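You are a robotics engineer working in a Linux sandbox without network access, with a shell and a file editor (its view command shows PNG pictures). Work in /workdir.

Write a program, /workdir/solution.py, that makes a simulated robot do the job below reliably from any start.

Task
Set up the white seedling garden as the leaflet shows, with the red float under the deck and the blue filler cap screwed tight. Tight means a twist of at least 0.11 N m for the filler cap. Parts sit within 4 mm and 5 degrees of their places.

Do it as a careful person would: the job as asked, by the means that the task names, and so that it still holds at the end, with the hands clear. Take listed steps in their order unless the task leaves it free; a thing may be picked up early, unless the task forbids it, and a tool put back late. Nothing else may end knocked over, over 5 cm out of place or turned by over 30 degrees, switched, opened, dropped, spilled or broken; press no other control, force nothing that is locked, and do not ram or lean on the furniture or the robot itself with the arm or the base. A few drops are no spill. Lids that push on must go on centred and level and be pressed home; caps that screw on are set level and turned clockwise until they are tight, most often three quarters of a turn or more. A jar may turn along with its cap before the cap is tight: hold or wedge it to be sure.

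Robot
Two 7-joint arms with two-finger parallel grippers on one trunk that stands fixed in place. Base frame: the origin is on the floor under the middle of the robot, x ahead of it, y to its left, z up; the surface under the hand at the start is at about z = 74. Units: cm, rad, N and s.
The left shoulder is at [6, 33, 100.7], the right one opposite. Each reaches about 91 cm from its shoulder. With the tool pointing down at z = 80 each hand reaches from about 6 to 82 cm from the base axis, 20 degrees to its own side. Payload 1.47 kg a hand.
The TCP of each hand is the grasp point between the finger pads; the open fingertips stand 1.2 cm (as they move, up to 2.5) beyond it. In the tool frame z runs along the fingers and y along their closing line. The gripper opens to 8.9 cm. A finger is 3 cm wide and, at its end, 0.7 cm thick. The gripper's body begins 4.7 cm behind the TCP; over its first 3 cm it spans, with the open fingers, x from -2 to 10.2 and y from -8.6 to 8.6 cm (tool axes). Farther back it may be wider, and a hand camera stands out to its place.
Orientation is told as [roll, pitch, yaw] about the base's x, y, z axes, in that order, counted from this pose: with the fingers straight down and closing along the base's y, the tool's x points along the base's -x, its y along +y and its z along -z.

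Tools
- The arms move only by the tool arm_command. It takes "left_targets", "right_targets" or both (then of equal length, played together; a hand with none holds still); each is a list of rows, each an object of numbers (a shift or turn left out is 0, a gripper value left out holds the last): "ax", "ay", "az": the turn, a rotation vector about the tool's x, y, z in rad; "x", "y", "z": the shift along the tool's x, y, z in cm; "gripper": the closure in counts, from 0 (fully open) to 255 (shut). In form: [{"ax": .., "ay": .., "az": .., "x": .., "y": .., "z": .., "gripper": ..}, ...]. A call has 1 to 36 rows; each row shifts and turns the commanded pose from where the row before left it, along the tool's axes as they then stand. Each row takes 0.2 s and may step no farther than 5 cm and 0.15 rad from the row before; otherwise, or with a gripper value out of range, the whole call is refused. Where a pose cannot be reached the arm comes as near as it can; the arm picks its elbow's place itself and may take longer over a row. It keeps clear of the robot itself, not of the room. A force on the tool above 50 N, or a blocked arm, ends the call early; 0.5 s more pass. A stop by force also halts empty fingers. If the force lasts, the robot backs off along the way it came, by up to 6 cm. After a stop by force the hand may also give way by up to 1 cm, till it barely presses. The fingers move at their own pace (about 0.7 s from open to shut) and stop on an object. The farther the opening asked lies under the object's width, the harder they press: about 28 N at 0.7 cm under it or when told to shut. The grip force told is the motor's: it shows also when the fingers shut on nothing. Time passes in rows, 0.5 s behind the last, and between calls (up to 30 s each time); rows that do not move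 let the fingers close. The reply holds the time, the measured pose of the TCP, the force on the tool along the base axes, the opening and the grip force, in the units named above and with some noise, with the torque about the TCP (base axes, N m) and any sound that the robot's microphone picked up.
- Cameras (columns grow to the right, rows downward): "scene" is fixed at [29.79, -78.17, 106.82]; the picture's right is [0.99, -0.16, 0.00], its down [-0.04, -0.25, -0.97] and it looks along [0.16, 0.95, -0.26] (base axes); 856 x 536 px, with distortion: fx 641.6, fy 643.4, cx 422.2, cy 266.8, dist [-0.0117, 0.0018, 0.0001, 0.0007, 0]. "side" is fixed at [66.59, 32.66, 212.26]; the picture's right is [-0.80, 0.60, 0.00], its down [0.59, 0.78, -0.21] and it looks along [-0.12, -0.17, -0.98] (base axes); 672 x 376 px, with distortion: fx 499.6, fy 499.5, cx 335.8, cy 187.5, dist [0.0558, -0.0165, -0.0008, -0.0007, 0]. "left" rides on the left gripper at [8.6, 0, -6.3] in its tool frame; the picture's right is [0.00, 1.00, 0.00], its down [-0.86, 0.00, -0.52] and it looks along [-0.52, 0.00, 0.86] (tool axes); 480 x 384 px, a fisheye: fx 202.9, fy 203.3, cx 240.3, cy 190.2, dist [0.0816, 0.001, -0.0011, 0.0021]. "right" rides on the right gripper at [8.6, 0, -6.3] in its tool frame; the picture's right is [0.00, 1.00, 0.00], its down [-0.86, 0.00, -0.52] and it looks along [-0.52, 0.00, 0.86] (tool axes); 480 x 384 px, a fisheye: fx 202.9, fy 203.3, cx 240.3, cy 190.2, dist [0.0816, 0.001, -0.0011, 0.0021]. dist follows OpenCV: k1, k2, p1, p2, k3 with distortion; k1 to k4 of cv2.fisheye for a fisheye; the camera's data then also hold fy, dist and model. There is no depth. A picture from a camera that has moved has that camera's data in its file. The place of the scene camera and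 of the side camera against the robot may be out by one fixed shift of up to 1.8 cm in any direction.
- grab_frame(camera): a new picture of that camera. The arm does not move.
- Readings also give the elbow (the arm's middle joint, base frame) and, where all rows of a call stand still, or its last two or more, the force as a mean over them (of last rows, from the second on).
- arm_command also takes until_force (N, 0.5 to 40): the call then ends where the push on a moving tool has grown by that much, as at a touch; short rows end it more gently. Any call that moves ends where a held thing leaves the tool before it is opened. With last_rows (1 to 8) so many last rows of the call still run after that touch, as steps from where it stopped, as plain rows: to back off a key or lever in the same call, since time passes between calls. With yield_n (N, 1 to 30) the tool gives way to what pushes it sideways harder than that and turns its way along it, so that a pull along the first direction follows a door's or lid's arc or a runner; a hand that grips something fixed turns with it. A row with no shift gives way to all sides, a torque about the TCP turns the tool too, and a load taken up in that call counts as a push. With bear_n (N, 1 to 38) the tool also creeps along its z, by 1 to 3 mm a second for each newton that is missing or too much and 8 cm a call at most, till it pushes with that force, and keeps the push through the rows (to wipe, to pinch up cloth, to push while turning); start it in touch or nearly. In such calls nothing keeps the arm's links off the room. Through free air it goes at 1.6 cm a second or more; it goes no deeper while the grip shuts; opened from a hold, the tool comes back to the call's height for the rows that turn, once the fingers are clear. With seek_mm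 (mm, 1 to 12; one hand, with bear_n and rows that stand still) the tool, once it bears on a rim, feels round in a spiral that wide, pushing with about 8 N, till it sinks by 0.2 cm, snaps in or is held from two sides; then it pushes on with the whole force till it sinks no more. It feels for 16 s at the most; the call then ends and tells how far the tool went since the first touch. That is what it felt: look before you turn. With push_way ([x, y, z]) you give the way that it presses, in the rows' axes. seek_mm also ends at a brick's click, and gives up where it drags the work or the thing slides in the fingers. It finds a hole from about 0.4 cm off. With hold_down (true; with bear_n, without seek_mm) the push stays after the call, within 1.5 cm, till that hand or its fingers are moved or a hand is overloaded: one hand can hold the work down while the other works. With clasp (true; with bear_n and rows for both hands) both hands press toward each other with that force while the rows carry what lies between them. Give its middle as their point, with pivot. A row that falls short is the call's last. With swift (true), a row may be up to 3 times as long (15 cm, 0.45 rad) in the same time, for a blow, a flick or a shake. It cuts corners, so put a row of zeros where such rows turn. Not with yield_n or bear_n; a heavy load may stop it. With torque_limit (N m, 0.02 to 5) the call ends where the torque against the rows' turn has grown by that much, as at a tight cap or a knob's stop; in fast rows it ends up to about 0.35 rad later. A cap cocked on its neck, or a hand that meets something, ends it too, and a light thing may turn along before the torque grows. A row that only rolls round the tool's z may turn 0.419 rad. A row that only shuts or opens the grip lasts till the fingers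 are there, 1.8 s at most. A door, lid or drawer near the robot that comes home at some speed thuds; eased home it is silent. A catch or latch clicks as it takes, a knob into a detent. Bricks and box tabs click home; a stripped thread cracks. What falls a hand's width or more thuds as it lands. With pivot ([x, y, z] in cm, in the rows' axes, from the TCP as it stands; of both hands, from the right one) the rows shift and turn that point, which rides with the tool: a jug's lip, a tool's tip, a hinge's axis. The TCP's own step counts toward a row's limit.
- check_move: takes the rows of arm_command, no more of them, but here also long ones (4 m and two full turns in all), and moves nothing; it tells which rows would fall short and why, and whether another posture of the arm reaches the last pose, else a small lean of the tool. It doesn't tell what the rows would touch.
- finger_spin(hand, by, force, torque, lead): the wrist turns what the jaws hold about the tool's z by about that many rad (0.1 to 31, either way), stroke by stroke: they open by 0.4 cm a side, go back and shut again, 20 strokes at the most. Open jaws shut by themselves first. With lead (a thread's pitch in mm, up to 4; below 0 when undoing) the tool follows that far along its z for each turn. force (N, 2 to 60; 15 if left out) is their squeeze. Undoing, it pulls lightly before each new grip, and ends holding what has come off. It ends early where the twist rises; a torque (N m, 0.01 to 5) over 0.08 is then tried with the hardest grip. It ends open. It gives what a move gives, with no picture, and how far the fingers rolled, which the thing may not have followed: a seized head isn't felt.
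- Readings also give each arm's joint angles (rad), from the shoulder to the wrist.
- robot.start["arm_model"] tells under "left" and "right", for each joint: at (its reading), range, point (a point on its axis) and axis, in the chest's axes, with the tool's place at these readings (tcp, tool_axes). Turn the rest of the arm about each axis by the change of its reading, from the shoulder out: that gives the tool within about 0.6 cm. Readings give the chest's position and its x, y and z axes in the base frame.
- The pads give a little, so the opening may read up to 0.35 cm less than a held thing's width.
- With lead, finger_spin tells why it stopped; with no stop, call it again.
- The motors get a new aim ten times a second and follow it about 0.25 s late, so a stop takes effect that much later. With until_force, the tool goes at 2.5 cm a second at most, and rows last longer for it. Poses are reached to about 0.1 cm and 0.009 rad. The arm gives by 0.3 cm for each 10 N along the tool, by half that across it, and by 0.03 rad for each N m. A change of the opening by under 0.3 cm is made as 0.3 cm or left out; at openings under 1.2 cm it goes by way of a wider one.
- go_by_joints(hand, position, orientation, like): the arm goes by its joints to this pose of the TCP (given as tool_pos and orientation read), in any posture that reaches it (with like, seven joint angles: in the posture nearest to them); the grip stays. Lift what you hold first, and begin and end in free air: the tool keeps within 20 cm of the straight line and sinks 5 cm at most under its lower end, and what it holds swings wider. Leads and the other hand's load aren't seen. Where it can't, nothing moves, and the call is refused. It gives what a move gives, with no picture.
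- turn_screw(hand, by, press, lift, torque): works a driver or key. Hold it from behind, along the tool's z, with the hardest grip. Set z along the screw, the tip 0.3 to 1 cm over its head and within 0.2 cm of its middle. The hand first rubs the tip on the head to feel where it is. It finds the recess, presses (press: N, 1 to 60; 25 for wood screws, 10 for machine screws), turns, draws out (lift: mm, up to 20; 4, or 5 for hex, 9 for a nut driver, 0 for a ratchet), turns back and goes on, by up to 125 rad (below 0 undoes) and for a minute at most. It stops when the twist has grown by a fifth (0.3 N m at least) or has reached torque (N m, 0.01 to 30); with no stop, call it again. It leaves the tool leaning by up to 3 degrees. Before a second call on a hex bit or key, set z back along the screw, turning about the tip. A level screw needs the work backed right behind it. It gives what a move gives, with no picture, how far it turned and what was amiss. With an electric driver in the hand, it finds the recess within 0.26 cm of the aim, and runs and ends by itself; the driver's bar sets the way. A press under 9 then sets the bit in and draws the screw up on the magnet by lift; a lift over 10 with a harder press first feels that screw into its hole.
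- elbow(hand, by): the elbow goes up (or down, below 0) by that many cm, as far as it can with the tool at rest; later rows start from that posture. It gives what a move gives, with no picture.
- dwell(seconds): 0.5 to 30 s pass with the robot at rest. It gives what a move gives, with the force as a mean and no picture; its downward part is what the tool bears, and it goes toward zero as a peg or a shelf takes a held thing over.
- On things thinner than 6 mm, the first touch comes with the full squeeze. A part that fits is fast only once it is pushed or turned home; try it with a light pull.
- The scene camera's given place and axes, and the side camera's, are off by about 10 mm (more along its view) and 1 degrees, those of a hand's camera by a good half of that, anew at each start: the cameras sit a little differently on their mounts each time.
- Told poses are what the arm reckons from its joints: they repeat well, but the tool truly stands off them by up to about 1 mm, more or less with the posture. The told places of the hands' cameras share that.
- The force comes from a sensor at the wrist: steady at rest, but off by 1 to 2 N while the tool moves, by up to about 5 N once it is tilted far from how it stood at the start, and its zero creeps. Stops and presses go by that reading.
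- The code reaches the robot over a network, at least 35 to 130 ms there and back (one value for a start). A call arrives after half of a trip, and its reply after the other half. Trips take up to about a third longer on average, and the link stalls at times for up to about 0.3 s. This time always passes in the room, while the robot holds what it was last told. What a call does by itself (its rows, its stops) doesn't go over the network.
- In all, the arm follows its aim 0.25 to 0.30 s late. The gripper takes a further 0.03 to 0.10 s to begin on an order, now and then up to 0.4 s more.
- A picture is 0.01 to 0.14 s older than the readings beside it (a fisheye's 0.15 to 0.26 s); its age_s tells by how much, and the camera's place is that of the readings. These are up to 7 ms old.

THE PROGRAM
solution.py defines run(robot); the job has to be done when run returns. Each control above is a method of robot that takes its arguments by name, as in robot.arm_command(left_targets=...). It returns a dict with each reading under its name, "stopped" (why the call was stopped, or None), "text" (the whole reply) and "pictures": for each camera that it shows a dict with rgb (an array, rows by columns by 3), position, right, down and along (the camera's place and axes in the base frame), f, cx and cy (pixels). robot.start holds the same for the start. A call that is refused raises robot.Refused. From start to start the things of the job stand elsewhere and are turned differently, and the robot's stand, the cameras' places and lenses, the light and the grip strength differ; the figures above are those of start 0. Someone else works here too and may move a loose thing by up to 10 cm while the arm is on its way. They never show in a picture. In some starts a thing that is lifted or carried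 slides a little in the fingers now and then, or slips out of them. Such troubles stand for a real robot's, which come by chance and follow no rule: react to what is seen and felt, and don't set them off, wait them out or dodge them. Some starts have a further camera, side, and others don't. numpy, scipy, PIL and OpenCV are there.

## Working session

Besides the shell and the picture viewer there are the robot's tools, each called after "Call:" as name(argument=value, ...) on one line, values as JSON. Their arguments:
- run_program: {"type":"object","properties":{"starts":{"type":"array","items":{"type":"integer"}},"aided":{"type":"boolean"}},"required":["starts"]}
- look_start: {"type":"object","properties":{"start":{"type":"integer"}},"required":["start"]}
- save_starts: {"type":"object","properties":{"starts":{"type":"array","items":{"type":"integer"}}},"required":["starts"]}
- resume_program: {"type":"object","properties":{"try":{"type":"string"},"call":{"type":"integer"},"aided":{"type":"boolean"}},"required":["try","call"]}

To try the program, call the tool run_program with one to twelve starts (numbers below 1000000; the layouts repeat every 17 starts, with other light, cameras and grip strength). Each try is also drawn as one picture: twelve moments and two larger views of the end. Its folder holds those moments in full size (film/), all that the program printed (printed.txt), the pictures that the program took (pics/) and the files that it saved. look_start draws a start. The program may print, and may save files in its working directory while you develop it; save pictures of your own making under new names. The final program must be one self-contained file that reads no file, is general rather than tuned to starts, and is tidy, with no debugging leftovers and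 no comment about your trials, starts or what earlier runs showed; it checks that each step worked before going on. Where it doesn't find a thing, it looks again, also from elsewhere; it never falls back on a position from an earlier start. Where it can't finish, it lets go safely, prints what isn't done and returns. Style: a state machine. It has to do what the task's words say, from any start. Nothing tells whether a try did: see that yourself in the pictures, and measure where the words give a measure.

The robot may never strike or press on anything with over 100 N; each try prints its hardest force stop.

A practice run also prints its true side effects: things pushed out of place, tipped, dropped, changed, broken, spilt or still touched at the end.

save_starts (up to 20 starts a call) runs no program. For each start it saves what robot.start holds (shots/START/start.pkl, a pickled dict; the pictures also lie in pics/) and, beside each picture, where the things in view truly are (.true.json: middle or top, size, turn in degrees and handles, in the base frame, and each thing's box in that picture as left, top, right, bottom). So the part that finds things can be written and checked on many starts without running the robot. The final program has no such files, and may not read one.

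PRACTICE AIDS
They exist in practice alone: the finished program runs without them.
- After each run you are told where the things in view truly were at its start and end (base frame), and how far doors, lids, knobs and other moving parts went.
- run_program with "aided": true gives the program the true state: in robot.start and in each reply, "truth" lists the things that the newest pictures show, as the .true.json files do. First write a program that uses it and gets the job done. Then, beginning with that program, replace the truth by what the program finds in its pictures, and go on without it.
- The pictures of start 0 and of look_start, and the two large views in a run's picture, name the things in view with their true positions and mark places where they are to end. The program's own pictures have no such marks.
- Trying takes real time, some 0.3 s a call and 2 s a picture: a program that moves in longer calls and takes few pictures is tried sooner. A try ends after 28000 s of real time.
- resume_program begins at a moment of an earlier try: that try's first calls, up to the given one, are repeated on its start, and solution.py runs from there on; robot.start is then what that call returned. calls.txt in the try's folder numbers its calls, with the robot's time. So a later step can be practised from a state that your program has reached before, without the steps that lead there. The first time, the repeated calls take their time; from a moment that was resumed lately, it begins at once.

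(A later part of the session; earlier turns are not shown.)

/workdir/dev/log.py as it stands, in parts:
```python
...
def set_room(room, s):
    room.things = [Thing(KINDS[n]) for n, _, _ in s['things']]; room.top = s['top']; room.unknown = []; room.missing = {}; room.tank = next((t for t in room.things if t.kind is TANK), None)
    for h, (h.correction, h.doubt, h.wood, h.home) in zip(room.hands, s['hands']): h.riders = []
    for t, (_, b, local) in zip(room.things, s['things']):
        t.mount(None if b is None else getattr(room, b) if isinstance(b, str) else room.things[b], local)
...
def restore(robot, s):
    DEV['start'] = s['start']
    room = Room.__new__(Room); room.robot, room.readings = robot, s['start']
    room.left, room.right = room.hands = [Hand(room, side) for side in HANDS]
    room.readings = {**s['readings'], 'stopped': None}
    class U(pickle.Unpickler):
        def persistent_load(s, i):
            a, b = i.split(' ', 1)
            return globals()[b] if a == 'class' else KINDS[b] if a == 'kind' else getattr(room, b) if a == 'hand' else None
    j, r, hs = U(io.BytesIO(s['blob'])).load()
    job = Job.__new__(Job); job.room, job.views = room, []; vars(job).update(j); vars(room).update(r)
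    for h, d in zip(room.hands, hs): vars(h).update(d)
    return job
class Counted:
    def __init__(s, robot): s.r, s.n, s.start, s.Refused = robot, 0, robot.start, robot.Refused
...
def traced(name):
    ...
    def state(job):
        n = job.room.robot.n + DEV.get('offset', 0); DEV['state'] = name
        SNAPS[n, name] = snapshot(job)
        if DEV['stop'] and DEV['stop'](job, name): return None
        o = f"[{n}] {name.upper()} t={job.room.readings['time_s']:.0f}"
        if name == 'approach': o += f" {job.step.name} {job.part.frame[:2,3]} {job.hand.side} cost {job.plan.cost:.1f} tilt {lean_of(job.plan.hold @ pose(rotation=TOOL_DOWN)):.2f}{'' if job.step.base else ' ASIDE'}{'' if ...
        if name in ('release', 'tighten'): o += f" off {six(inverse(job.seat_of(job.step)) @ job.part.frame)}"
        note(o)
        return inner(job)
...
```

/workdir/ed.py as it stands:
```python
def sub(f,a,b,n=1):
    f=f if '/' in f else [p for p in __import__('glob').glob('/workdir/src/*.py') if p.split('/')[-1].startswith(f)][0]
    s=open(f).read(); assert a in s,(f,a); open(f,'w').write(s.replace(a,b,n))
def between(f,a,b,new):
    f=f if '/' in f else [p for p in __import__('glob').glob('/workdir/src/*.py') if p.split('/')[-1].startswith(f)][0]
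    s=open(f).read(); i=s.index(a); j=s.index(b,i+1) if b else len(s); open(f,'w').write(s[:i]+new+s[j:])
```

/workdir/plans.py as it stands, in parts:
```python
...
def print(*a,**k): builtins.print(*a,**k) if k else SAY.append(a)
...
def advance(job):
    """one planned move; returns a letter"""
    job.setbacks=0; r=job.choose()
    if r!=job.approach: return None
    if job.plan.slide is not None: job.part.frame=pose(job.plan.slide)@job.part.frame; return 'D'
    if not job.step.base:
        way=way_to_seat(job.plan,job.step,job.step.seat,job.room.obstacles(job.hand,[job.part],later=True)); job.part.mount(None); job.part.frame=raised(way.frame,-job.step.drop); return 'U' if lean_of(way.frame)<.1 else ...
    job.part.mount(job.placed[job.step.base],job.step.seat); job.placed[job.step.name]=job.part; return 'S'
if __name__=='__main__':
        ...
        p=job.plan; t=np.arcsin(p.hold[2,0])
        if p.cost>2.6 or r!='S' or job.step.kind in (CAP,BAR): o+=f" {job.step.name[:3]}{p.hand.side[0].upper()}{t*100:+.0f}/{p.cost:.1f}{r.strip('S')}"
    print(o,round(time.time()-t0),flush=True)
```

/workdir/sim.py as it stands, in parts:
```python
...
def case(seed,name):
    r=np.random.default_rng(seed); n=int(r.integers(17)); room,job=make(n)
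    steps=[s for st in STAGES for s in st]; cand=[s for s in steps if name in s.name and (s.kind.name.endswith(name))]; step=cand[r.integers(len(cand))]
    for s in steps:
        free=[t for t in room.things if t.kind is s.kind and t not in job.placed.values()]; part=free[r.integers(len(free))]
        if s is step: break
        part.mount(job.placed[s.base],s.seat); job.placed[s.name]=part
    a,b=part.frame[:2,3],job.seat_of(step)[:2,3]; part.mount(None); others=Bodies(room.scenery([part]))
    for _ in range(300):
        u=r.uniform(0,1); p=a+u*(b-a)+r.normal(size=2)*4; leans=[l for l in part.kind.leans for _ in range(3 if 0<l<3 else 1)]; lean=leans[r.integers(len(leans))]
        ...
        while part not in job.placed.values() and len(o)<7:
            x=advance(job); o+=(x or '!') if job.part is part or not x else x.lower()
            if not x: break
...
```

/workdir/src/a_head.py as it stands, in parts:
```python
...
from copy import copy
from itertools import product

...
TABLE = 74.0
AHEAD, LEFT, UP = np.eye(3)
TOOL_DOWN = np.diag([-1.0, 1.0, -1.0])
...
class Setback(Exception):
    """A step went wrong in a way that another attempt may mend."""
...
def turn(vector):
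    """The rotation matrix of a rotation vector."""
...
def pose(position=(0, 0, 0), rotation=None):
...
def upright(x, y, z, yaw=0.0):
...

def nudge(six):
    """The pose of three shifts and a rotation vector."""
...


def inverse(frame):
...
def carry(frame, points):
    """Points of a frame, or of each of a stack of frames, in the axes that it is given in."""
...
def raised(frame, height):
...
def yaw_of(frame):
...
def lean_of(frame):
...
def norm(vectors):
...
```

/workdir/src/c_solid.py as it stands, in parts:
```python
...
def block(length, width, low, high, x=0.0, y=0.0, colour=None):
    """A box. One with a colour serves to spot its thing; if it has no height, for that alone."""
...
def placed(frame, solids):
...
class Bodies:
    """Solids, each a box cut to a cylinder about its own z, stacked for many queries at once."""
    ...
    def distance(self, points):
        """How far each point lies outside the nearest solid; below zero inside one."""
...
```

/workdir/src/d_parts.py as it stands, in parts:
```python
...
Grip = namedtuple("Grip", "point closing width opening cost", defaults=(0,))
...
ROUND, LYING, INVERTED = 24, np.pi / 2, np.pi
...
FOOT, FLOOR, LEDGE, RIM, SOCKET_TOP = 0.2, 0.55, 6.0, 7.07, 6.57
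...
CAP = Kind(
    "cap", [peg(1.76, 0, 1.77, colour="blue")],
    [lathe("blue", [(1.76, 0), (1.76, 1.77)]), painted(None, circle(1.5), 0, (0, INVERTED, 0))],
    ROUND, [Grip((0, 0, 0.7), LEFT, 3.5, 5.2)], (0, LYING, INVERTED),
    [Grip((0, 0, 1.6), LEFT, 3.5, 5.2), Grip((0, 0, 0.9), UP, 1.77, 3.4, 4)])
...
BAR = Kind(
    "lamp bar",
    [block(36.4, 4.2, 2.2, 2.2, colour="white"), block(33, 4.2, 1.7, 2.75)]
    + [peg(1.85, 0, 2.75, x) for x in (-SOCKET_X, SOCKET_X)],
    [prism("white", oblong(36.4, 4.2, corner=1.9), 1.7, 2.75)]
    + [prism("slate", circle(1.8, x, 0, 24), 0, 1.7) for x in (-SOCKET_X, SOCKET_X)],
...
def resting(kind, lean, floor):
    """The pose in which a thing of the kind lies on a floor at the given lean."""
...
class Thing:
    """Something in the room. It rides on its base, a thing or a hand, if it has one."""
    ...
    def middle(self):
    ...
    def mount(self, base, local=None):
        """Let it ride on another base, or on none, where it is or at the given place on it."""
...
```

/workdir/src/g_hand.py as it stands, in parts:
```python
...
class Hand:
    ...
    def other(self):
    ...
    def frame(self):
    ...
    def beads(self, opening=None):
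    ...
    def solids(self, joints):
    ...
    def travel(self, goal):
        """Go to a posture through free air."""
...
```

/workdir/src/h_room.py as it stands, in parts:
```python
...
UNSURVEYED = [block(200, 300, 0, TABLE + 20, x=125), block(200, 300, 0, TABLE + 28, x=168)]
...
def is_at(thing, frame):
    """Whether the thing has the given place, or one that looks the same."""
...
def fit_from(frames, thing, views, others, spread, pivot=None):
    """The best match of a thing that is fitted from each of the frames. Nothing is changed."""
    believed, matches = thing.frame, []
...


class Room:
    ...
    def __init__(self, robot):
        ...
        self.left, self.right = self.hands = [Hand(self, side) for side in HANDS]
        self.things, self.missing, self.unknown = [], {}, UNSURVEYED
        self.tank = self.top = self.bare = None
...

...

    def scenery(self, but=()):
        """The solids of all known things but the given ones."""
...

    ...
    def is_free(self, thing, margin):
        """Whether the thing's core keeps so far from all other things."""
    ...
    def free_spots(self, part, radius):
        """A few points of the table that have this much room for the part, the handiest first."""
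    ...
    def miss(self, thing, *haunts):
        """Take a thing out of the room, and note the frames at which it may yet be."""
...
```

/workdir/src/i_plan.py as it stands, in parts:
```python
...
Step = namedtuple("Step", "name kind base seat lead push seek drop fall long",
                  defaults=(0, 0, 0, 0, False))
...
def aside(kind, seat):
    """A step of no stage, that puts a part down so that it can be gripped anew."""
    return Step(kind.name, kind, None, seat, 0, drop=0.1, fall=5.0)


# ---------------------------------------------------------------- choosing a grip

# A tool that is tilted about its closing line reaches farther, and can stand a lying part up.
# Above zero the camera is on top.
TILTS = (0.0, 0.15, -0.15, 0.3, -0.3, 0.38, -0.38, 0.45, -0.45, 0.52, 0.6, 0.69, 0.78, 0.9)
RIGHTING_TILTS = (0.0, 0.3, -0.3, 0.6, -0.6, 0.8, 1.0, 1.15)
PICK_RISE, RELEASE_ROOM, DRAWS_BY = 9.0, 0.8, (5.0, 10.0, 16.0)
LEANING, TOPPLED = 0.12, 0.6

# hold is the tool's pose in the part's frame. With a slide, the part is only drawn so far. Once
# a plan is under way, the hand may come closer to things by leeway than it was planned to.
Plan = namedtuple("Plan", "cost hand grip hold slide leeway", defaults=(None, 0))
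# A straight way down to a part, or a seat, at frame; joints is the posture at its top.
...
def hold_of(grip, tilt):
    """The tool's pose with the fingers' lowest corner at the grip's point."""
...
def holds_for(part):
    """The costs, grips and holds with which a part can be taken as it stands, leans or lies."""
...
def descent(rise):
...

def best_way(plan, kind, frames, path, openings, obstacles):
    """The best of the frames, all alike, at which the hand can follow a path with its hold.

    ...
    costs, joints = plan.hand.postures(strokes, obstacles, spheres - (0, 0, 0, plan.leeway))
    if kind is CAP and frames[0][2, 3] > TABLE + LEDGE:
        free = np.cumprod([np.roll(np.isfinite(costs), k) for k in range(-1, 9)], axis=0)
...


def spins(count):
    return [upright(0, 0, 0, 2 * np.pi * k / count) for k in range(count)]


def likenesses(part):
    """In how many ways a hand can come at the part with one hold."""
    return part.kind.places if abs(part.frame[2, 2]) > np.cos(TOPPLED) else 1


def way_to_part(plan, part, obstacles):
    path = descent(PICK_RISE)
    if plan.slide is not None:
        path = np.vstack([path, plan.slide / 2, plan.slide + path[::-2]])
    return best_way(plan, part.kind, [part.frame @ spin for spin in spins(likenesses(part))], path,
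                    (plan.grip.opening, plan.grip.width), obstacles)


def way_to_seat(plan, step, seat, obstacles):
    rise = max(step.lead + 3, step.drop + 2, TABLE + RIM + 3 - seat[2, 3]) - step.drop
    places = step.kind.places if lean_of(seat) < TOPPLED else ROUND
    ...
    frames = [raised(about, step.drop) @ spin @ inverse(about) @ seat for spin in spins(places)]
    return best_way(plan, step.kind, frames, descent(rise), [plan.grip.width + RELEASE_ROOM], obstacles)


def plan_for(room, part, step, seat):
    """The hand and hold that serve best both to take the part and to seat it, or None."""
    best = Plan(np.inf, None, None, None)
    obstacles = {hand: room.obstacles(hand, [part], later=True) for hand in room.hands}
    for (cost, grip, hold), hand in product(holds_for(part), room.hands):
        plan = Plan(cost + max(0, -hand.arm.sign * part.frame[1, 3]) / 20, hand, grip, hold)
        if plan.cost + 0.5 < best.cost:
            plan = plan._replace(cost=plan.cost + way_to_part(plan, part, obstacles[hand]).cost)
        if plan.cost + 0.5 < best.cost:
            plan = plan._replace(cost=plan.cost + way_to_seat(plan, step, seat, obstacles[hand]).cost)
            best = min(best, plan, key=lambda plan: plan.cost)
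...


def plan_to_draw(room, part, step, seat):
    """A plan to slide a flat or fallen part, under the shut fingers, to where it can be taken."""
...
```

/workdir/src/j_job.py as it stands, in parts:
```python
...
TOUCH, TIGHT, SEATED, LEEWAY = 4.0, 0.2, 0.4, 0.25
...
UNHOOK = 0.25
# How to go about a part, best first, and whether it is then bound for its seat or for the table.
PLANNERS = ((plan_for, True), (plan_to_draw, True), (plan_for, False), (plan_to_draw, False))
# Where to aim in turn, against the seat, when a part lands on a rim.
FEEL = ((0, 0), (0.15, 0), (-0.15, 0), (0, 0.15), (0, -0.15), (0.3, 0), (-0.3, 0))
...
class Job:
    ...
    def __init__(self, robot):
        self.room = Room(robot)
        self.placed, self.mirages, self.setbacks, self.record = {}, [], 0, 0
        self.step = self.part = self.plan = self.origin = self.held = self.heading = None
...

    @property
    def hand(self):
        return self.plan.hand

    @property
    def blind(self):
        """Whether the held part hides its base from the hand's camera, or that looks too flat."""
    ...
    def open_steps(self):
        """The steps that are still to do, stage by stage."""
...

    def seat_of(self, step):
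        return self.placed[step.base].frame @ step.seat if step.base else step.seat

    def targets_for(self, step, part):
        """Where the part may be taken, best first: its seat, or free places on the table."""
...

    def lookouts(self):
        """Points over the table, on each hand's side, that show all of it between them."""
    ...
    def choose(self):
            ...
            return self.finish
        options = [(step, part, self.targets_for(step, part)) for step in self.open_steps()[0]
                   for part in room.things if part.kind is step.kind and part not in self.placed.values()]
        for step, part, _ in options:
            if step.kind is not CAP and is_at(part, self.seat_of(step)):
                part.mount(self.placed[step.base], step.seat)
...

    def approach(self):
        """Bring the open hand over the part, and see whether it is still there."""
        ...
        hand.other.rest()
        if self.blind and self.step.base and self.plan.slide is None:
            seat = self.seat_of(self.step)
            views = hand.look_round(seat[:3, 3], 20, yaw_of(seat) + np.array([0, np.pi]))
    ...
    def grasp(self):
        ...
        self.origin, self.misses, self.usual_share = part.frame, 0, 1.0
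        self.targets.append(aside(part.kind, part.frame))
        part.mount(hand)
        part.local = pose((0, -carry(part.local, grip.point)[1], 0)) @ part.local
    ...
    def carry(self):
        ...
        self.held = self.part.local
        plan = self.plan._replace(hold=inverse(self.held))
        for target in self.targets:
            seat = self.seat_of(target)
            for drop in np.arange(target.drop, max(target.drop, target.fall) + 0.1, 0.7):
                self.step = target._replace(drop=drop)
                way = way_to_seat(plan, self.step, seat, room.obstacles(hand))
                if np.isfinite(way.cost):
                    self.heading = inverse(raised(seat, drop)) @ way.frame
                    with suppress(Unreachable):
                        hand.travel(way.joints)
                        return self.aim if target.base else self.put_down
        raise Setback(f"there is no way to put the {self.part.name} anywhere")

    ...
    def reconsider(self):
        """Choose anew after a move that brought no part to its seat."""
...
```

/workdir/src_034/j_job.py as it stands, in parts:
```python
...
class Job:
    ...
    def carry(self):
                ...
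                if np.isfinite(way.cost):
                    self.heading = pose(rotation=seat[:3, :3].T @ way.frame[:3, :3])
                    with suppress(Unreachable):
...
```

View /workdir/v/a.png

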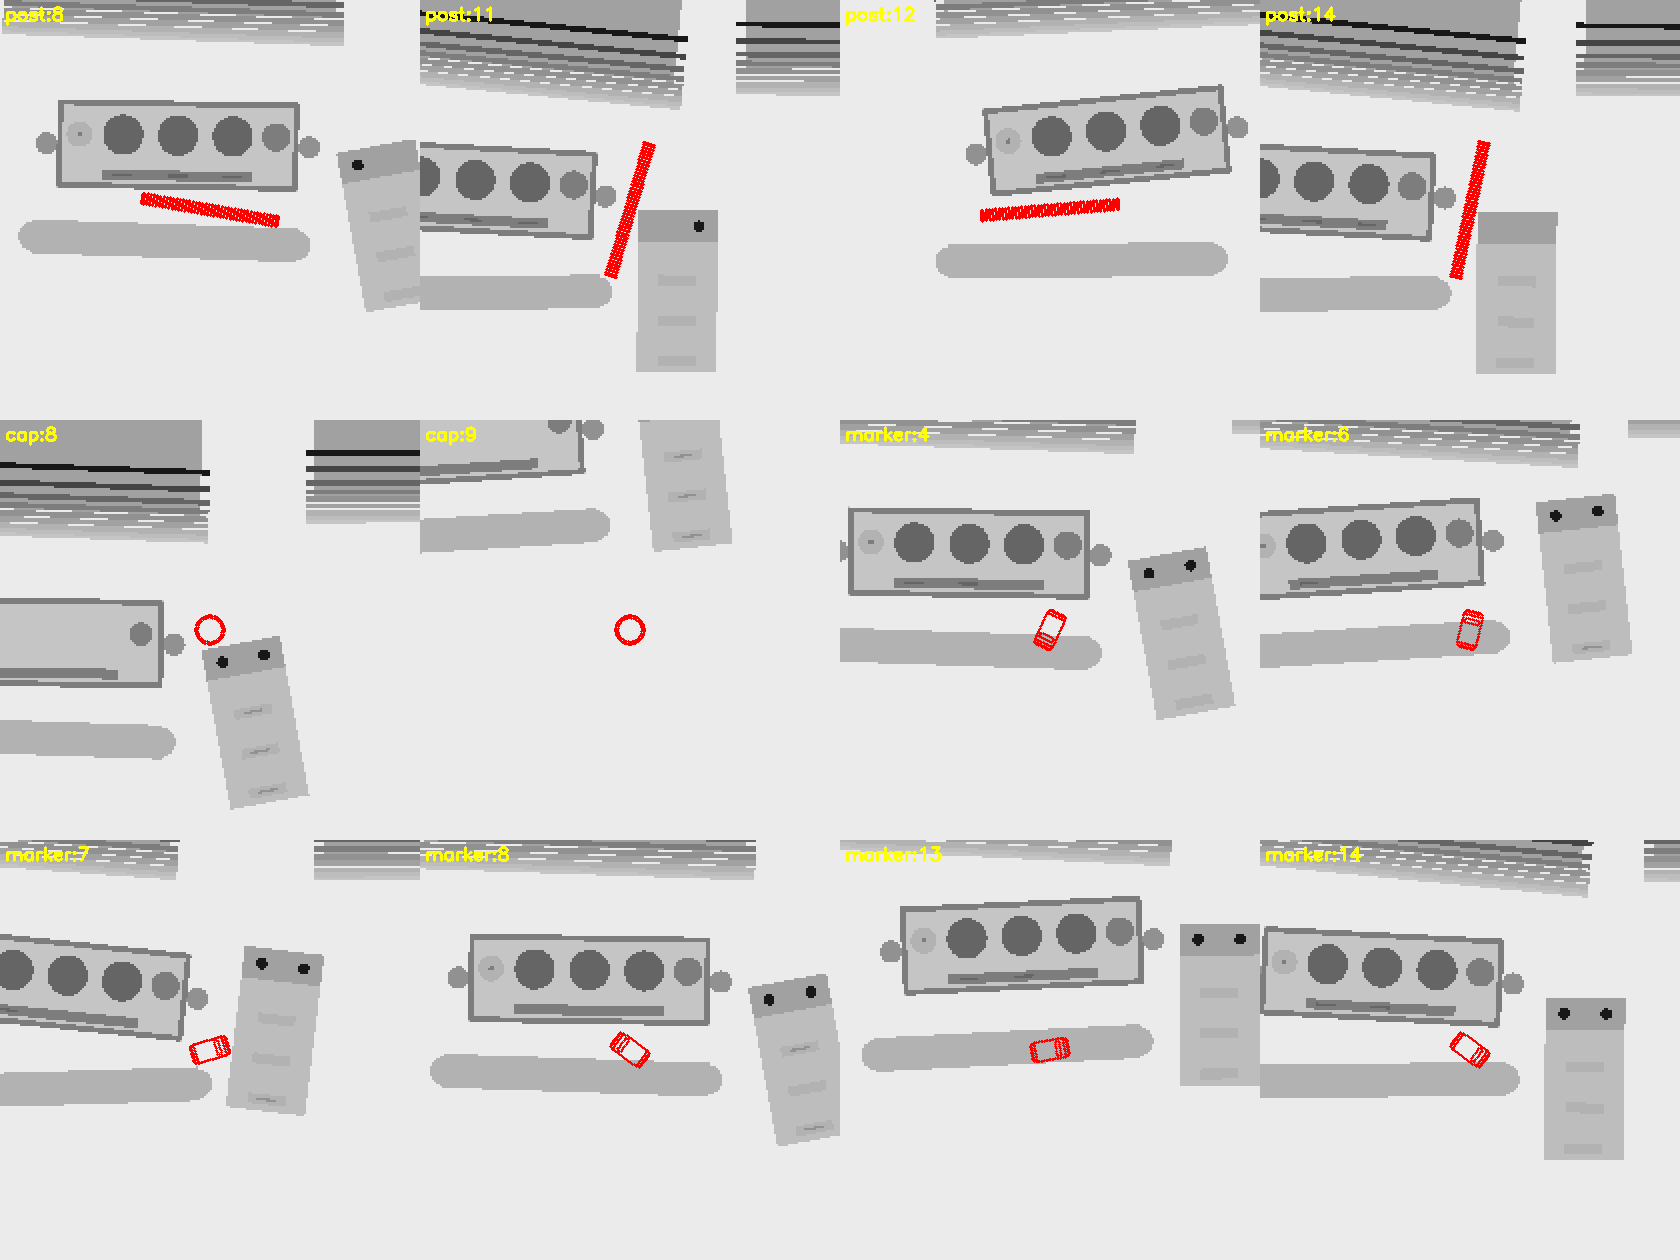

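```bash
cd /workdir && cat > e8.py <<'E'
from ed import *
between('i','def plan_to_draw',None,'''def plan_to_slide(room, part, helps):
    """A plan to slide a part over the table, under the shut fingers, to a place that helps."""
    start, outline = part.frame, part.outline[::5]
    others = Bodies(room.scenery([part]) + [block(2 * room.top[0, 0] + 4, 400, 0, 300)])
    obstacles = {hand: room.obstacles(hand, [part], later=True) for hand in room.hands}
    top = np.r_[part.middle[:2], outline[:, 2].max()]
    for length, bearing in product(SLIDES, np.pi + np.array([0, -0.5, 0.5, -1, 1, -1.6, 1.6])):
        slide = length * turn(bearing * UP)[:, 0]
        gaps = others.distance(outline + np.linspace(0, slide, int(4 * length))[:, None]).min(axis=1)
        part.frame = pose(slide) @ start
        good = gaps.min() > min(gaps[0], 0.5) - 0.2 and helps()
        part.frame, plans = start, []
        for hand, tilt, yaw in product(room.hands, TILTS if good else [], range(4)):
            level, closing, _ = turn((yaw_of(start) + yaw * np.pi / 2) * UP).T
            grip = Grip(top - 1.3 * np.sign(tilt) * level, closing, 0, 0)
            plan = Plan(0, part, hand, grip, inverse(start) @ hold_of(grip, tilt), slide)
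            if yaw < 4 / likenesses(part):
                cost = way_to_part(plan, obstacles[hand]).cost
                plans += [plan._replace(cost=cost + 3 * abs(tilt))] * int(cost < np.inf)
        if plans:
            return min(plans, key=lambda plan: plan.cost)
    return None


def plan_to_draw(room, part, step):
    """A plan to slide a flat or fallen part to where it can be taken, or None."""
    if (part.kind in (CAP, BAR) or lean_of(part.frame) > TOPPLED) and part.floor < TABLE + 0.3:
        return plan_to_slide(room, part, lambda: plan_for(room, part, step))
    return None


def plan_to_clear(room, part, _):
    """A plan to slide the lamp bar away from a part that lies close by it, or None."""
    def is_clear():
        return Bodies(bar.solids()).distance(part.outline).min() > 5

    for bar in room.things:
        if bar.kind is BAR and bar is not part and not is_clear():
            return plan_to_slide(room, bar, is_clear)
    return None
''')
sub('i','DRAWS_BY','SLIDES')
sub('i','"cost hand grip hold slide leeway"','"cost part hand grip hold slide leeway"')
sub('i','''def way_to_part(plan, part, obstacles):
    path = descent(PICK_RISE)
''','''def way_to_part(plan, obstacles):
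    part, path = plan.part, descent(PICK_RISE)
''')
between('i','def best_way','    """The best','def best_way(plan, frames, path, openings, obstacles):\n')
sub('i','if kind is CAP and','if plan.part.kind is CAP and')
sub('i','''    return best_way(plan, part.kind, [part.frame @ spin for spin in spins(likenesses(part))], path,
                    (plan.grip.opening, plan.grip.width), obstacles)''','''    frames = [part.frame @ spin for spin in spins(likenesses(part))]
    return best_way(plan, frames, path, (plan.grip.opening, plan.grip.width), obstacles)''')
sub('i','''def way_to_seat(plan, step, seat, obstacles):
''','''def way_to_seat(plan, step, obstacles):
    seat = plan.hand.room.seat_of(step)
''')
sub('i','best_way(plan, step.kind, frames,','best_way(plan, frames,')
sub('i','def plan_for(room, part, step, seat):','def plan_for(room, part, step):')
sub('i','Plan(np.inf, None, None, None)','Plan(np.inf, part, None, None, None)')
sub('i','/ 20, hand, grip, hold)','/ 20, part, hand, grip, hold)')
sub('i','way_to_part(plan, part, obstacles[hand])','way_to_part(plan, obstacles[hand])')
sub('i','way_to_seat(plan, step, seat, obstacles[hand])','way_to_seat(plan, step, obstacles[hand])')
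# seats belong to the room
between('j','    def seat_of','    def targets_for','')
sub('h','''    def scenery(self''','''    def seat_of(self, step):
        return self.placed[step.base].frame @ step.seat if step.base else step.seat

    def scenery(self''')
sub('h','self.things, self.missing, self.unknown = [], {}, UNSURVEYED','self.things, self.placed, self.missing, self.unknown = [], {}, {}, UNSURVEYED')
import re
p='/workdir/src/j_job.py'; s=open(p).read()
s=s.replace('self.seat_of(self.step)','self.goal_seat').replace('self.seat_of(','room.seat_of(').replace('self.placed','room.placed')
open(p,'w').write(s)
E
python3 e8.py; grep -n "room.placed\|seat_of\|goal_seat\|way_to_\|PLANNERS\|self.part\b.*=" src/j_job.py
```

```text
10:PLANNERS = ((plan_for, True), (plan_to_draw, True), (plan_for, False), (plan_to_draw, False))
23:        room.placed, self.mirages, self.setbacks, self.record = {}, [], 0, 0
24:        self.step = self.part = self.plan = self.origin = self.held = self.heading = None
47:        stages = ([step for step in stage if step.name not in room.placed] for stage in STAGES)
94:        room.tank = room.placed["tank"] = tank
123:                   for part in room.things if part.kind is step.kind and part not in room.placed.values()]
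125:            if step.kind is not CAP and is_at(part, room.seat_of(step)):
126:                part.mount(room.placed[step.base], step.seat)
127:                room.placed[step.name] = part
130:                                         -norm((room.seat_of(option[0]) - option[1].frame)[:3, 3])))
131:        attempts = [(planner, part, targets[index:]) for planner, direct in PLANNERS
136:            plan = planner(room, part, targets[0], room.seat_of(targets[0]))
138:                self.part, self.targets, self.step = part, targets, targets[0]
152:            seat = self.goal_seat
155:        way = way_to_part(self.plan, part, room.obstacles(hand, [part]))
186:        if part.kind is CAP and self.step.base and is_at(part, raised(self.goal_seat, 0.35)):
198:            seat = room.seat_of(target)
201:                way = way_to_seat(plan, self.step, seat, room.obstacles(hand))
211:        seat = self.goal_seat @ pose((*FEEL[self.misses % len(FEEL)], 0)) @ self.heading
216:        return (self.part.frame - self.goal_seat)[2, 3] - self.step.drop
274:        centre = self.goal_seat[:3, 3] + 0.15 * UP
308:        self.part.mount(room.placed[self.step.base], self.step.seat)
315:        room.placed[self.step.name] = part
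323:            for name, other in list(room.placed.items()):
325:                    room.miss(room.placed.pop(name))
328:        if len(room.placed) > self.record:
329:            self.record, self.setbacks, self.mirages = len(room.placed), 0, []
394:        if self.plan and part not in room.placed.values():
400:                room.miss(part, self.origin, self.goal_seat)
411:                    hand.shift(raised(hand.frame, TABLE - self.part.floor), step=0.5, until_force=TOUCH)
```

```bash
cd /workdir && cat > e9.py <<'E'
from ed import *
p='/workdir/src/j_job.py'; s=open(p).read().replace('self.goal_seat','self.destination'); open(p,'w').write(s)
sub('j','room.placed, self.mirages, self.setbacks, self.record = {}, [], 0, 0','self.mirages, self.setbacks, self.record = [], 0, 0')
sub('j','if step.name not in room.placed] for stage','if step.name not in self.room.placed] for stage')
sub('j','''    @property
    def blind''','''    @property
    def destination(self):
        return self.room.seat_of(self.step)

    @property
    def blind''')
sub('j','''PLANNERS = ((plan_for, True), (plan_to_draw, True), (plan_for, False), (plan_to_draw, False))''','''PLANNERS = ((plan_for, True), (plan_to_draw, True), (plan_for, False), (plan_to_draw, False),
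            (plan_to_clear, False))''')
sub('j','planner(room, part, targets[0], room.seat_of(targets[0]))','planner(room, part, targets[0])')
sub('j','self.part, self.targets, self.step = part, targets, targets[0]','self.part, self.targets, self.step = plan.part, targets, targets[0]')
sub('j','way_to_part(self.plan, part, room','way_to_part(self.plan, room')
sub('j','way_to_seat(plan, self.step, seat, room','way_to_seat(plan, self.step, room')
sub('j','self.part.mount(room.placed[self.step.base], self.step.seat)','self.part.mount(self.room.placed[self.step.base], self.step.seat)')
sub('i','if bar.kind is BAR and bar is not part and not is_clear()','if bar.kind is BAR and bar is not part and not bar.base and not is_clear()')
for f in ('/workdir/plans.py','/workdir/sim.py','/workdir/dev/log.py'):
    s=open(f).read().replace('job.placed','job.room.placed').replace('job.seat_of','job.room.seat_of').replace('job.step,job.step.seat,job.room.obst','job.step,job.room.obst'); open(f,'w').write(s)
sub('/workdir/dev/log.py','''    for h, d in zip(room.hands, hs): vars(h).update(d)
''','''    for h, d in zip(room.hands, hs): vars(h).update(d)
    if 'placed' in j: room.placed = j['placed']
''')
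sub('/workdir/dev/log.py',"room.unknown = []; room.missing = {};","room.unknown = []; room.missing = {}; room.placed = {};")
sub('/workdir/sim.py',"if job.part is part or not x else x.lower()","if job.part is part or not x else x.lower()")
E
python3 e9.py; python3 -m pyflakes --version 2>/dev/null; (timeout 570 python3 sim.py 8 7 post > p1.txt 2>&1; timeout 300 python3 sim.py 20 8 marker >> p1.txt 2>&1 ) &  timeout 570 python3 sim.py 2 13 marker > p2.txt 2>&1; wait; cat p1.txt p2.txt | grep -v "^No hand" | cut -c1-150
```

```text
  post seed 8 layout 12 [ 63. -10.] lean 1.6 ds! 69s
  post seed 11 layout 2 [ 66. -30.] lean 1.6 ds! 27s
  post seed 12 layout 10 [55. -4.] lean 1.6 ds! 113s
  post seed 14 layout 2 [ 66. -30.] lean 1.6 d! 11s
post 3 / 7 ds! DS DS ds! ds! S d!
  marker seed 23 layout 0 [47. -4.] lean 1.6 DLLLLLL 90s
  marker seed 27 layout 0 [ 38. -26.] lean 1.6 LLLLLLL 74s
marker 6 / 8 dssDS dDS dsDS DLLLLLL dssDS S LS LLLLLLL
marker 13 / 13 dssDS DS dS DS dsS dsDS dssDS S DS DS S dS dS
```

```bash
cd /workdir && cat > z7.py <<'E'
from sim import *
for a in sys.argv[1:]:
    name,k=a.split(':'); n,room,job,part=case(int(k),name); print(a,'layout',n,'wall',room.wall,flush=True)
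    for i in range(3):
        before=part.middle,yaw_of(part.frame),lean_of(part.frame)
        x=advance(job); p=job.plan
        if not x: break
        print('  ',x,before[0],f'axis {part.frame[:3,2]} cost {p.cost:.1f}',p.hand.side,p.grip.point,'tool z in part',p.hold[:3,2],'->',part.middle,[ (t.seat[:2,3].round().tolist(),round(lean_of(t.seat),1)) for t in job.targets_for(job.open_steps()[0][0],part) if not t.base],flush=True)
E
python3 z7.py cap:9 > p1.txt & python3 z7.py marker:27 > p2.txt; wait; cat p1.txt p2.txt
```

```text
cap:9 layout 7 wall 49.5
   L [ 27.98 -30.73  74.88] axis [ 0.87 -0.5   0.  ] cost 12.4 right (0, 0, 1.6) tool z in part [0.91 0.   0.41] -> [59.   15.   75.76] [([59.0, 15.0], 0.0), ([29.0, -1.0], 0.0), ([43.0, 33.0], 0.0), ([77.0, 33.0], 0.0), ([41.0, 13.0], 0.0), ([58.0, 15.0], 1.6), ([28.0, -1.0], 1.6), ([42.0, 33.0], 1.6), ([32.0, 35.0], 1.6), ([76.0, 33.0], 1.6)]
   L [59.   15.   75.76] axis [-0.26  0.97  0.  ] cost 5.3 left (0, 0, 1.6) tool z in part [ 0.96  0.   -0.3 ] -> [59.   15.   75.76] [([59.0, 15.0], 0.0), ([29.0, -1.0], 0.0), ([43.0, 33.0], 0.0), ([77.0, 33.0], 0.0), ([41.0, 13.0], 0.0), ([58.0, 15.0], 1.6), ([28.0, -1.0], 1.6), ([42.0, 33.0], 1.6), ([32.0, 35.0], 1.6), ([76.0, 33.0], 1.6)]
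   L [59.   15.   75.76] axis [-0.26  0.97  0.  ] cost 5.2 left (0, 0, 1.6) tool z in part [ 0.96 -0.   -0.3 ] -> [59.   15.   75.76] [([59.0, 15.0], 0.0), ([29.0, -1.0], 0.0), ([43.0, 33.0], 0.0), ([77.0, 33.0], 0.0), ([41.0, 13.0], 0.0), ([58.0, 15.0], 1.6), ([28.0, -1.0], 1.6), ([42.0, 33.0], 1.6), ([32.0, 35.0], 1.6), ([76.0, 33.0], 1.6)]
marker:27 layout 0 wall 59.5
   L [ 38.26 -25.56  74.14] axis [0. 1. 0.] cost 11.6 right (0, 0, 2.3) tool z in part [ 0.83 -0.56  0.  ] -> [53.   23.   74.14] [([51.0, 23.0], 1.6), ([37.0, 25.0], 1.6), ([33.0, 1.0], 1.6), ([75.0, -27.0], 1.6), ([67.0, -27.0], 1.6), ([51.0, 23.0], 0.0), ([35.0, 1.0], 0.0), ([35.0, 19.0], 0.0), ([45.0, 25.0], 0.0), ([77.0, -27.0], 0.0)]
   L [53.   23.   74.14] axis [0.26 0.97 0.  ] cost 5.0 left (0, 0, 3.4) tool z in part [ 0.83 -0.   -0.56] -> [53.   23.   74.14] [([51.0, 23.0], 1.6), ([37.0, 25.0], 1.6), ([33.0, 1.0], 1.6), ([75.0, -27.0], 1.6), ([67.0, -27.0], 1.6), ([51.0, 23.0], 0.0), ([35.0, 1.0], 0.0), ([35.0, 19.0], 0.0), ([45.0, 25.0], 0.0), ([77.0, -27.0], 0.0)]
   L [53.   23.   74.14] axis [0.26 0.97 0.  ] cost 5.0 left (0, 0, 3.4) tool z in part [ 0.83 -0.   -0.56] -> [53.   23.   74.14] [([51.0, 23.0], 1.6), ([37.0, 25.0], 1.6), ([33.0, 1.0], 1.6), ([75.0, -27.0], 1.6), ([67.0, -27.0], 1.6), ([51.0, 23.0], 0.0), ([35.0, 1.0], 0.0), ([35.0, 19.0], 0.0), ([45.0, 25.0], 0.0), ([77.0, -27.0], 0.0)]
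```

```bash
cd /workdir && cat > e10.py <<'E'
from ed import *
between('j','    def targets_for','    def lookouts','')
between('j','# How to go about a part','# Where to aim','')
between('j','        options = [(step, part, self.targets_for','    def approach','''        options = [(step, part) for step in self.open_steps()[0] for part in room.things
                   if part.kind is step.kind and part not in room.placed.values()]
        for step, part in options:
            if step.kind is not CAP and is_at(part, room.seat_of(step)):
                part.mount(room.placed[step.base], step.seat)
                room.placed[step.name] = part
                return self.choose
        options.sort(key=lambda option: -norm((room.seat_of(option[0]) - option[1].frame)[:3, 3]))
        strays = [option for option in options if option[1] is self.part]
        others = [option for option in options if option[1] is not self.part]
        for plan in filter(None, chain(plans_for(room, strays), plans_for(room, others))):
            self.plan, self.part, self.step = plan._replace(leeway=LEEWAY), plan.part, plan.step
            return self.approach
        _, part = (strays + others)[0]
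        print(f"No hand has a way to take the {part.name} from where it seems to be.")
        self.mirages.append(part.middle)
        room.miss(part)
        return self.reconsider()

''')
sub('j','        self.targets.append(aside(part.kind, part.frame))\n','        self.targets = [self.step, *places_aside(room, part), aside(part.kind, part.frame)]\n')
sub('j','if self.blind and self.step.base and self.plan.slide is None:','if self.plan.slide is None and self.step.base and self.blind:')
sub('j','self.heading = inverse(raised(seat, drop)) @ way.frame','self.heading = pose(rotation=seat[:3, :3].T @ way.frame[:3, :3])')
sub('a','from itertools import product','from itertools import chain, product')
s=open('/workdir/src/g_hand.py').read().replace('chain','stops'); open('/workdir/src/g_hand.py','w').write(s)
sub('i','''    return Step(kind.name, kind, None, seat, 0, drop=0.1, fall=5.0)
''','''    return Step(kind.name, kind, None, seat, 0, drop=0.1, fall=5.0)


def places_aside(room, part):
    """Steps that stand or lay the part on a free spot of the table, the steadier way first."""
    kind, steps = part.kind, []
    for lean in (0, LYING)[:len(kind.leans)] if 0 in kind.leans else (LYING, 0):
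        model = Thing(kind, resting(kind, lean, TABLE))
        rest = pose(model.middle * (-1, -1, 0)) @ model.frame
        for x, y, _ in room.free_spots(part, norm((model.outline - model.middle)[:, :2]).max()):
            steps += [aside(kind, pose((x, y, 0)) @ spin @ rest) for spin in spins(4 if lean else 1)]
    return steps
''')
between('i','def spins','def likenesses','')
sub('a','def nudge(six):','''def spins(count):
    """So many even turns about z."""
    return [upright(0, 0, 0, 2 * np.pi * k / count) for k in range(count)]


def nudge(six):''')
between('i','def likenesses','def way_to_part','''def likenesses(kind, frame):
    """The frames at which a thing looks the same to a hand that comes from above."""
    return [frame @ spin for spin in spins(kind.places if abs(frame[2, 2]) > np.cos(TOPPLED) else 1)]


''')
between('i','def way_to_part','def plan_for','''def way_to_part(plan, obstacles):
    path = descent(PICK_RISE)
    if plan.slide is not None:
        path = np.vstack([path, plan.slide / 2, plan.slide + path[::-2]])
    frames = likenesses(plan.part.kind, plan.part.frame)
    return best_way(plan, frames, path, (plan.grip.opening, plan.grip.width), obstacles)


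def way_to_seat(plan, obstacles):
    step, seat = plan.step, plan.hand.room.seat_of(plan.step)
    rise = max(step.lead + 3, step.drop + 2, TABLE + RIM + 3 - seat[2, 3]) - step.drop
    frames = likenesses(step.kind, raised(seat, step.drop))
    return best_way(plan, frames, descent(rise), [plan.grip.width + RELEASE_ROOM], obstacles)


''')
sub('i','"cost part hand grip hold slide leeway"','"cost part step hand grip hold slide leeway"')
between('i','def plan_for','def plan_to_slide','''def plan_for(room, part, step):
    """The hand and hold that serve best both to take the part and to seat it, or None."""
    if step.base and 0 in part.kind.leans and lean_of(part.frame) > TOPPLED:
        return None
    best, least = None, np.inf
    obstacles = {hand: room.obstacles(hand, [part], later=True) for hand in room.hands}
    for (cost, grip, hold), hand in product(holds_for(part), room.hands):
        plan = Plan(part, step, hand, grip, hold)
        cost += max(0, -hand.arm.sign * part.frame[1, 3]) / 20
        for way in (way_to_part, way_to_seat):
            cost += way(plan, obstacles[hand]).cost if cost + 0.5 < least else np.inf
        if cost < least:
            best, least = plan, cost
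    return best


def plan_from(frame, room, part, steps):
    """Whether the part could be taken to one of the steps' seats if it were at the frame."""
    start, part.frame = part.frame, frame
    found = any(plan_for(room, part, step) for step in steps)
    part.frame = start
    return found


''')
sub('i','"cost part step hand grip hold slide leeway"','"part step hand grip hold slide leeway"')
between('i','def plan_to_slide',None,'''def plan_to_slide(room, part, helps):
    """A plan to slide a part over the table, under the shut fingers, to a frame that helps."""
    start, outline = part.frame, part.outline[::5]
    others = Bodies(room.scenery([part]) + [block(2 * room.top[0, 0] + 4, 400, 0, 300)])
    obstacles = {hand: room.obstacles(hand, [part], later=True) for hand in room.hands}
    top = np.r_[part.middle[:2], outline[:, 2].max()]
    headings = [upright(0, 0, 0, yaw_of(start)) @ spin for spin in spins(4)]
    for length, bearing in product(SLIDES, np.pi + np.array([0, -0.5, 0.5, -1, 1, -1.6, 1.6])):
        slide, best, least = length * turn(bearing * UP)[:, 0], None, np.inf
        gaps = others.distance(outline + np.linspace(0, slide, int(4 * length))[:, None]).min(axis=1)
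        if gaps.min() < min(gaps[0], 0.5) - 0.2 or not helps(pose(slide) @ start):
            continue
        for hand, tilt, heading in product(room.hands, TILTS, headings):
            grip = Grip(top - 1.3 * np.sign(tilt) * heading[:3, 0], heading[:3, 1], 0, 0)
            plan = Plan(part, None, hand, grip, inverse(start) @ hold_of(grip, tilt), slide)
            cost = 3 * abs(tilt)
            cost += way_to_part(plan, obstacles[hand]).cost if cost < least else np.inf
            if cost < least:
                best, least = plan, cost
        if best:
            return best
    return None


def plan_to_draw(room, part, steps):
    """A plan to slide a flat or fallen part to where it can be taken, or None."""
    if (part.kind in (CAP, BAR) or lean_of(part.frame) > TOPPLED) and part.floor < TABLE + 0.3:
        return plan_to_slide(room, part, lambda frame: plan_from(frame, room, part, steps))
    return None


def plan_to_clear(room, part):
    """A plan to slide the lamp bar away from a part that lies close by it, or None."""
    def is_clear(frame):
        return Bodies(placed(frame, BAR.solids)).distance(part.outline).min() > 5

    for bar in room.things:
        if bar.kind is BAR and bar is not part and not bar.base and not is_clear(bar.frame):
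            return plan_to_slide(room, bar, is_clear)
    return None


def plans_for(room, options):
    """Plans, or None in their stead, for pairs of a step and a part; the most direct come first."""
    yield from (plan_for(room, part, step) for step, part in options)
    yield from (plan_to_draw(room, part, [step]) for step, part in options)
    for step, part in options:
        asides = places_aside(room, part)
        for plan in filter(None, (plan_for(room, part, target) for target in asides)):
            righted = [other for other in asides if lean_of(other.seat) < lean_of(plan.step.seat) - 1]
            if plan_from(plan.step.seat, room, part, [step] + righted):
                yield plan
        yield plan_to_draw(room, part, asides)
        yield plan_to_clear(room, part)
''')
between('j','        plan = self.plan._replace(hold=inverse(self.held))','        raise Setback(f"there is no way','''        for target in self.targets:
            for drop in np.arange(target.drop, max(target.drop, target.fall) + 0.1, 0.7):
                self.step = target._replace(drop=drop)
                plan = self.plan._replace(step=self.step, hold=inverse(self.held))
                way = way_to_seat(plan, room.obstacles(hand))
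                if np.isfinite(way.cost):
                    self.heading = pose(rotation=self.destination[:3, :3].T @ way.frame[:3, :3])
                    with suppress(Unreachable):
                        hand.travel(way.joints)
                        return self.aim if target.base else self.put_down
''')
sub('/workdir/plans.py','way=way_to_seat(job.plan,job.step,job.room','way=way_to_seat(job.plan,job.room')
sub('/workdir/plans.py','''if p.cost>2.6 or r!='S' or job.step.kind in (CAP,BAR): o+=f" {job.step.name[:3]}{p.hand.side[0].upper()}{t*100:+.0f}/{p.cost:.1f}{r.strip('S')}"''','''if abs(t)>.5 or r!='S' or job.part.kind in (CAP,BAR): o+=f" {job.part.name[:3]}{p.hand.side[0].upper()}{t*100:+.0f}{r.strip('S')}"''')
sub('/workdir/dev/log.py','''f" {job.step.name} {job.part.frame[:2,3]} {job.hand.side} cost {job.plan.cost:.1f} tilt {lean_of(job.plan.hold @ pose(rotation=TOOL_DOWN)):.2f}{'' if job.step.base else ' ASIDE'}''','''f" {(job.step or job.part).name} {job.part.frame[:2,3]} {job.hand.side} tilt {lean_of(job.plan.hold @ pose(rotation=TOOL_DOWN)):.2f}{'' if not job.step or job.step.base else ' ASIDE'}''')
E
python3 e10.py; cat > mkjobs2.py <<'E'
E
grep -n "self.step" src/j_job.py | head -60
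```

```text
22:        self.step = self.part = self.plan = self.origin = self.held = self.heading = None
40:        return self.room.seat_of(self.step)
45:        return self.step.long or self.plan.hold[2, :3] @ CAMERA_SIGHT > -0.4
125:            self.plan, self.part, self.step = plan._replace(leeway=LEEWAY), plan.part, plan.step
137:        if self.plan.slide is None and self.step.base and self.blind:
169:        self.targets = [self.step, *places_aside(room, part), aside(part.kind, part.frame)]
172:        if part.kind is CAP and self.step.base and is_at(part, raised(self.destination, 0.35)):
184:                self.step = target._replace(drop=drop)
185:                plan = self.plan._replace(step=self.step, hold=inverse(self.held))
201:        return (self.part.frame - self.destination)[2, 3] - self.step.drop
215:        room, hand, part, step = self.room, self.hand, self.part, self.step
236:        hand, step = self.hand, self.step
293:        self.part.mount(self.room.placed[self.step.base], self.step.seat)
298:        room, part, kind = self.room, self.part, self.step.kind
300:        room.placed[self.step.name] = part
360:        hand.shift(self.goal(self.step.drop + 3))
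361:        hand.shift(self.goal(self.step.drop - 1), step=0.3, until_force=TOUCH)
```

```bash
cd /workdir && (timeout 570 python3 sim.py 8 7 post > p1.txt 2>&1; timeout 300 python3 sim.py 9 1 cap >> p1.txt 2>&1 ) &  cd /workdir; timeout 570 python3 sim.py 20 8 marker > p2.txt 2>&1; wait; cat p1.txt p2.txt | grep -v "^No hand" | cut -c1-150
```

```text
  post seed 8 layout 12 [ 63. -10.] lean 1.6 ds! 37s
  post seed 11 layout 2 [ 66. -30.] lean 1.6 ds! 8s
  post seed 12 layout 10 [55. -4.] lean 1.6 ds! 54s
  post seed 14 layout 2 [ 66. -30.] lean 1.6 d! 8s
post 3 / 7 ds! DS DS ds! ds! S d!
cap 1 / 1 LUS
  marker seed 23 layout 0 [47. -4.] lean 1.6 DLLLLLL 79s
  marker seed 27 layout 0 [ 38. -26.] lean 1.6 LLLLLLL 81s
marker 6 / 8 dssDS dDS dsDS DLLLLLL dssDS S LS LLLLLLL
```

```bash
cd /workdir && cat > e11.py <<'E'
from ed import *
sub('i','''            righted = [other for other in asides if lean_of(other.seat) < lean_of(plan.step.seat) - 1]
            if plan_from(plan.step.seat, room, part, [step] + righted):
''','''            righted = [other for other in asides if lean_of(other.seat) < lean_of(plan.step.seat) - 1]
            if plan_from(plan.step.seat, room, part, [step] + righted * (0 in part.kind.leans)):
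''')
E
python3 e11.py; timeout 500 python3 sim.py 27 1 marker > p2.txt 2>&1 & cd /workdir; cat > z8.py <<'E'
from sim import *
for k in (8,12,14):
    n,room,job,part=case(k,'post'); advance(job)
    step=job.open_steps()[0][0]
    P=plan_to_slide(room,part,lambda f:True); print(k,'any slide',P and (P.slide,P.hand.side),flush=True)
    for s in (5,10,16): print('  helps',s,plan_from(pose((-s,0,0))@part.frame,room,part,[step]),room.is_free(part,0),flush=True)
    start=part.frame; top=np.r_[part.middle[:2],75.4]
    for hand in room.hands:
      ob=room.obstacles(hand,[part],later=True); best=[]
      for tilt,h in product(TILTS,[upright(0,0,0,yaw_of(start))@s for s in spins(4)]):
        g=Grip(top-1.3*np.sign(tilt)*h[:3,0],h[:3,1],0,0); T=hold_of(g,tilt); sp=hand.beads(0); d=ob.distance(carry(T,sp[:,:3]))-sp[:,3]; best.append((round(float(d.min()),2),tilt,round(yaw_of(h),1),int(d.argmin())))
      print('  ',sorted(best)[-3:],flush=True)
E
python3 z8.py; wait; cat p2.txt
```

```text
8 any slide None
  helps 5 False True
  helps 10 False True
  helps 16 True True
   [(-0.34, 0.78, 3.0, 33), (-0.3, 0.0, -0.2, 7), (-0.29, 0.9, 3.0, 33)]
   [(-0.34, 0.78, 3.0, 33), (-0.3, 0.0, -0.2, 7), (-0.29, 0.9, 3.0, 33)]
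12 any slide None
  helps 5 True True
  helps 10 False True
  helps 16 False True
   [(-0.47, 0.15, -3.1, 33), (-0.45, 0.78, -3.1, 33), (-0.39, 0.9, -3.1, 33)]
   [(-0.47, 0.15, -3.1, 33), (-0.45, 0.78, -3.1, 33), (-0.39, 0.9, -3.1, 33)]
14 any slide None
  helps 5 False True
  helps 10 False True
  helps 16 True True
   [(-0.54, 0.9, -0.2, 25), (-0.51, -0.15, 2.9, 22), (-0.51, 0.15, -0.2, 35)]
   [(-0.54, 0.9, -0.2, 25), (-0.51, -0.15, 2.9, 22), (-0.51, 0.15, -0.2, 35)]
marker 1 / 1 DUS
```

```bash
cd /workdir && cat > e12.py <<'E'
from ed import *
sub('i','''        for hand, tilt, heading in product(room.hands, TILTS, headings):
            grip = Grip(top - 1.3 * np.sign(tilt) * heading[:3, 0], heading[:3, 1], 0, 0)
''','''        for hand, (tilt, corner), heading in product(room.hands, PRESSES, headings):
            grip = Grip(top - corner * heading[:3, 0], heading[:3, 1], 0, 0)
''')
sub('i','''            cost = 3 * abs(tilt)
''','''            cost = 3 * abs(tilt) + abs(corner)
''')
sub('i','PICK_RISE, RELEASE_ROOM','''# To press on a part: the tool's tilt, and how far from their middle the shut fingers touch it.
PRESSES = [(0, 1.1), (0, -1.1)] + [(tilt, 1.3 * np.sign(tilt)) for tilt in TILTS]
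PICK_RISE, RELEASE_ROOM''')
E
python3 e12.py; (timeout 570 python3 sim.py 8 7 post > p1.txt 2>&1 ) &  cd /workdir; timeout 570 python3 plans.py 3 6 8 12 13 0 > p2.txt 2>&1; wait; cat p1.txt p2.txt | grep -v "^No hand" | cut -c1-150
```

```text
  post seed 8 layout 12 [ 63. -10.] lean 1.6 ds! 48s
  post seed 11 layout 2 [ 66. -30.] lean 1.6 ds! 11s
  post seed 12 layout 10 [55. -4.] lean 1.6 ds! 44s
  post seed 14 layout 2 [ 66. -30.] lean 1.6 d! 4s
post 3 / 7 ds! DS DS ds! ds! S d!
3: capR-45D capR+15 lamR+0 14
6: capR+30 posR+78 lamL+0D lamL+78 19
8: capR+0 lamL+0D lamR+0 11
12: capR+15 netL+60 lamR+30 17
13: floR+52 capR+30 posR+69 lamL+60 14
0: capR+0 lamL+0 7
```

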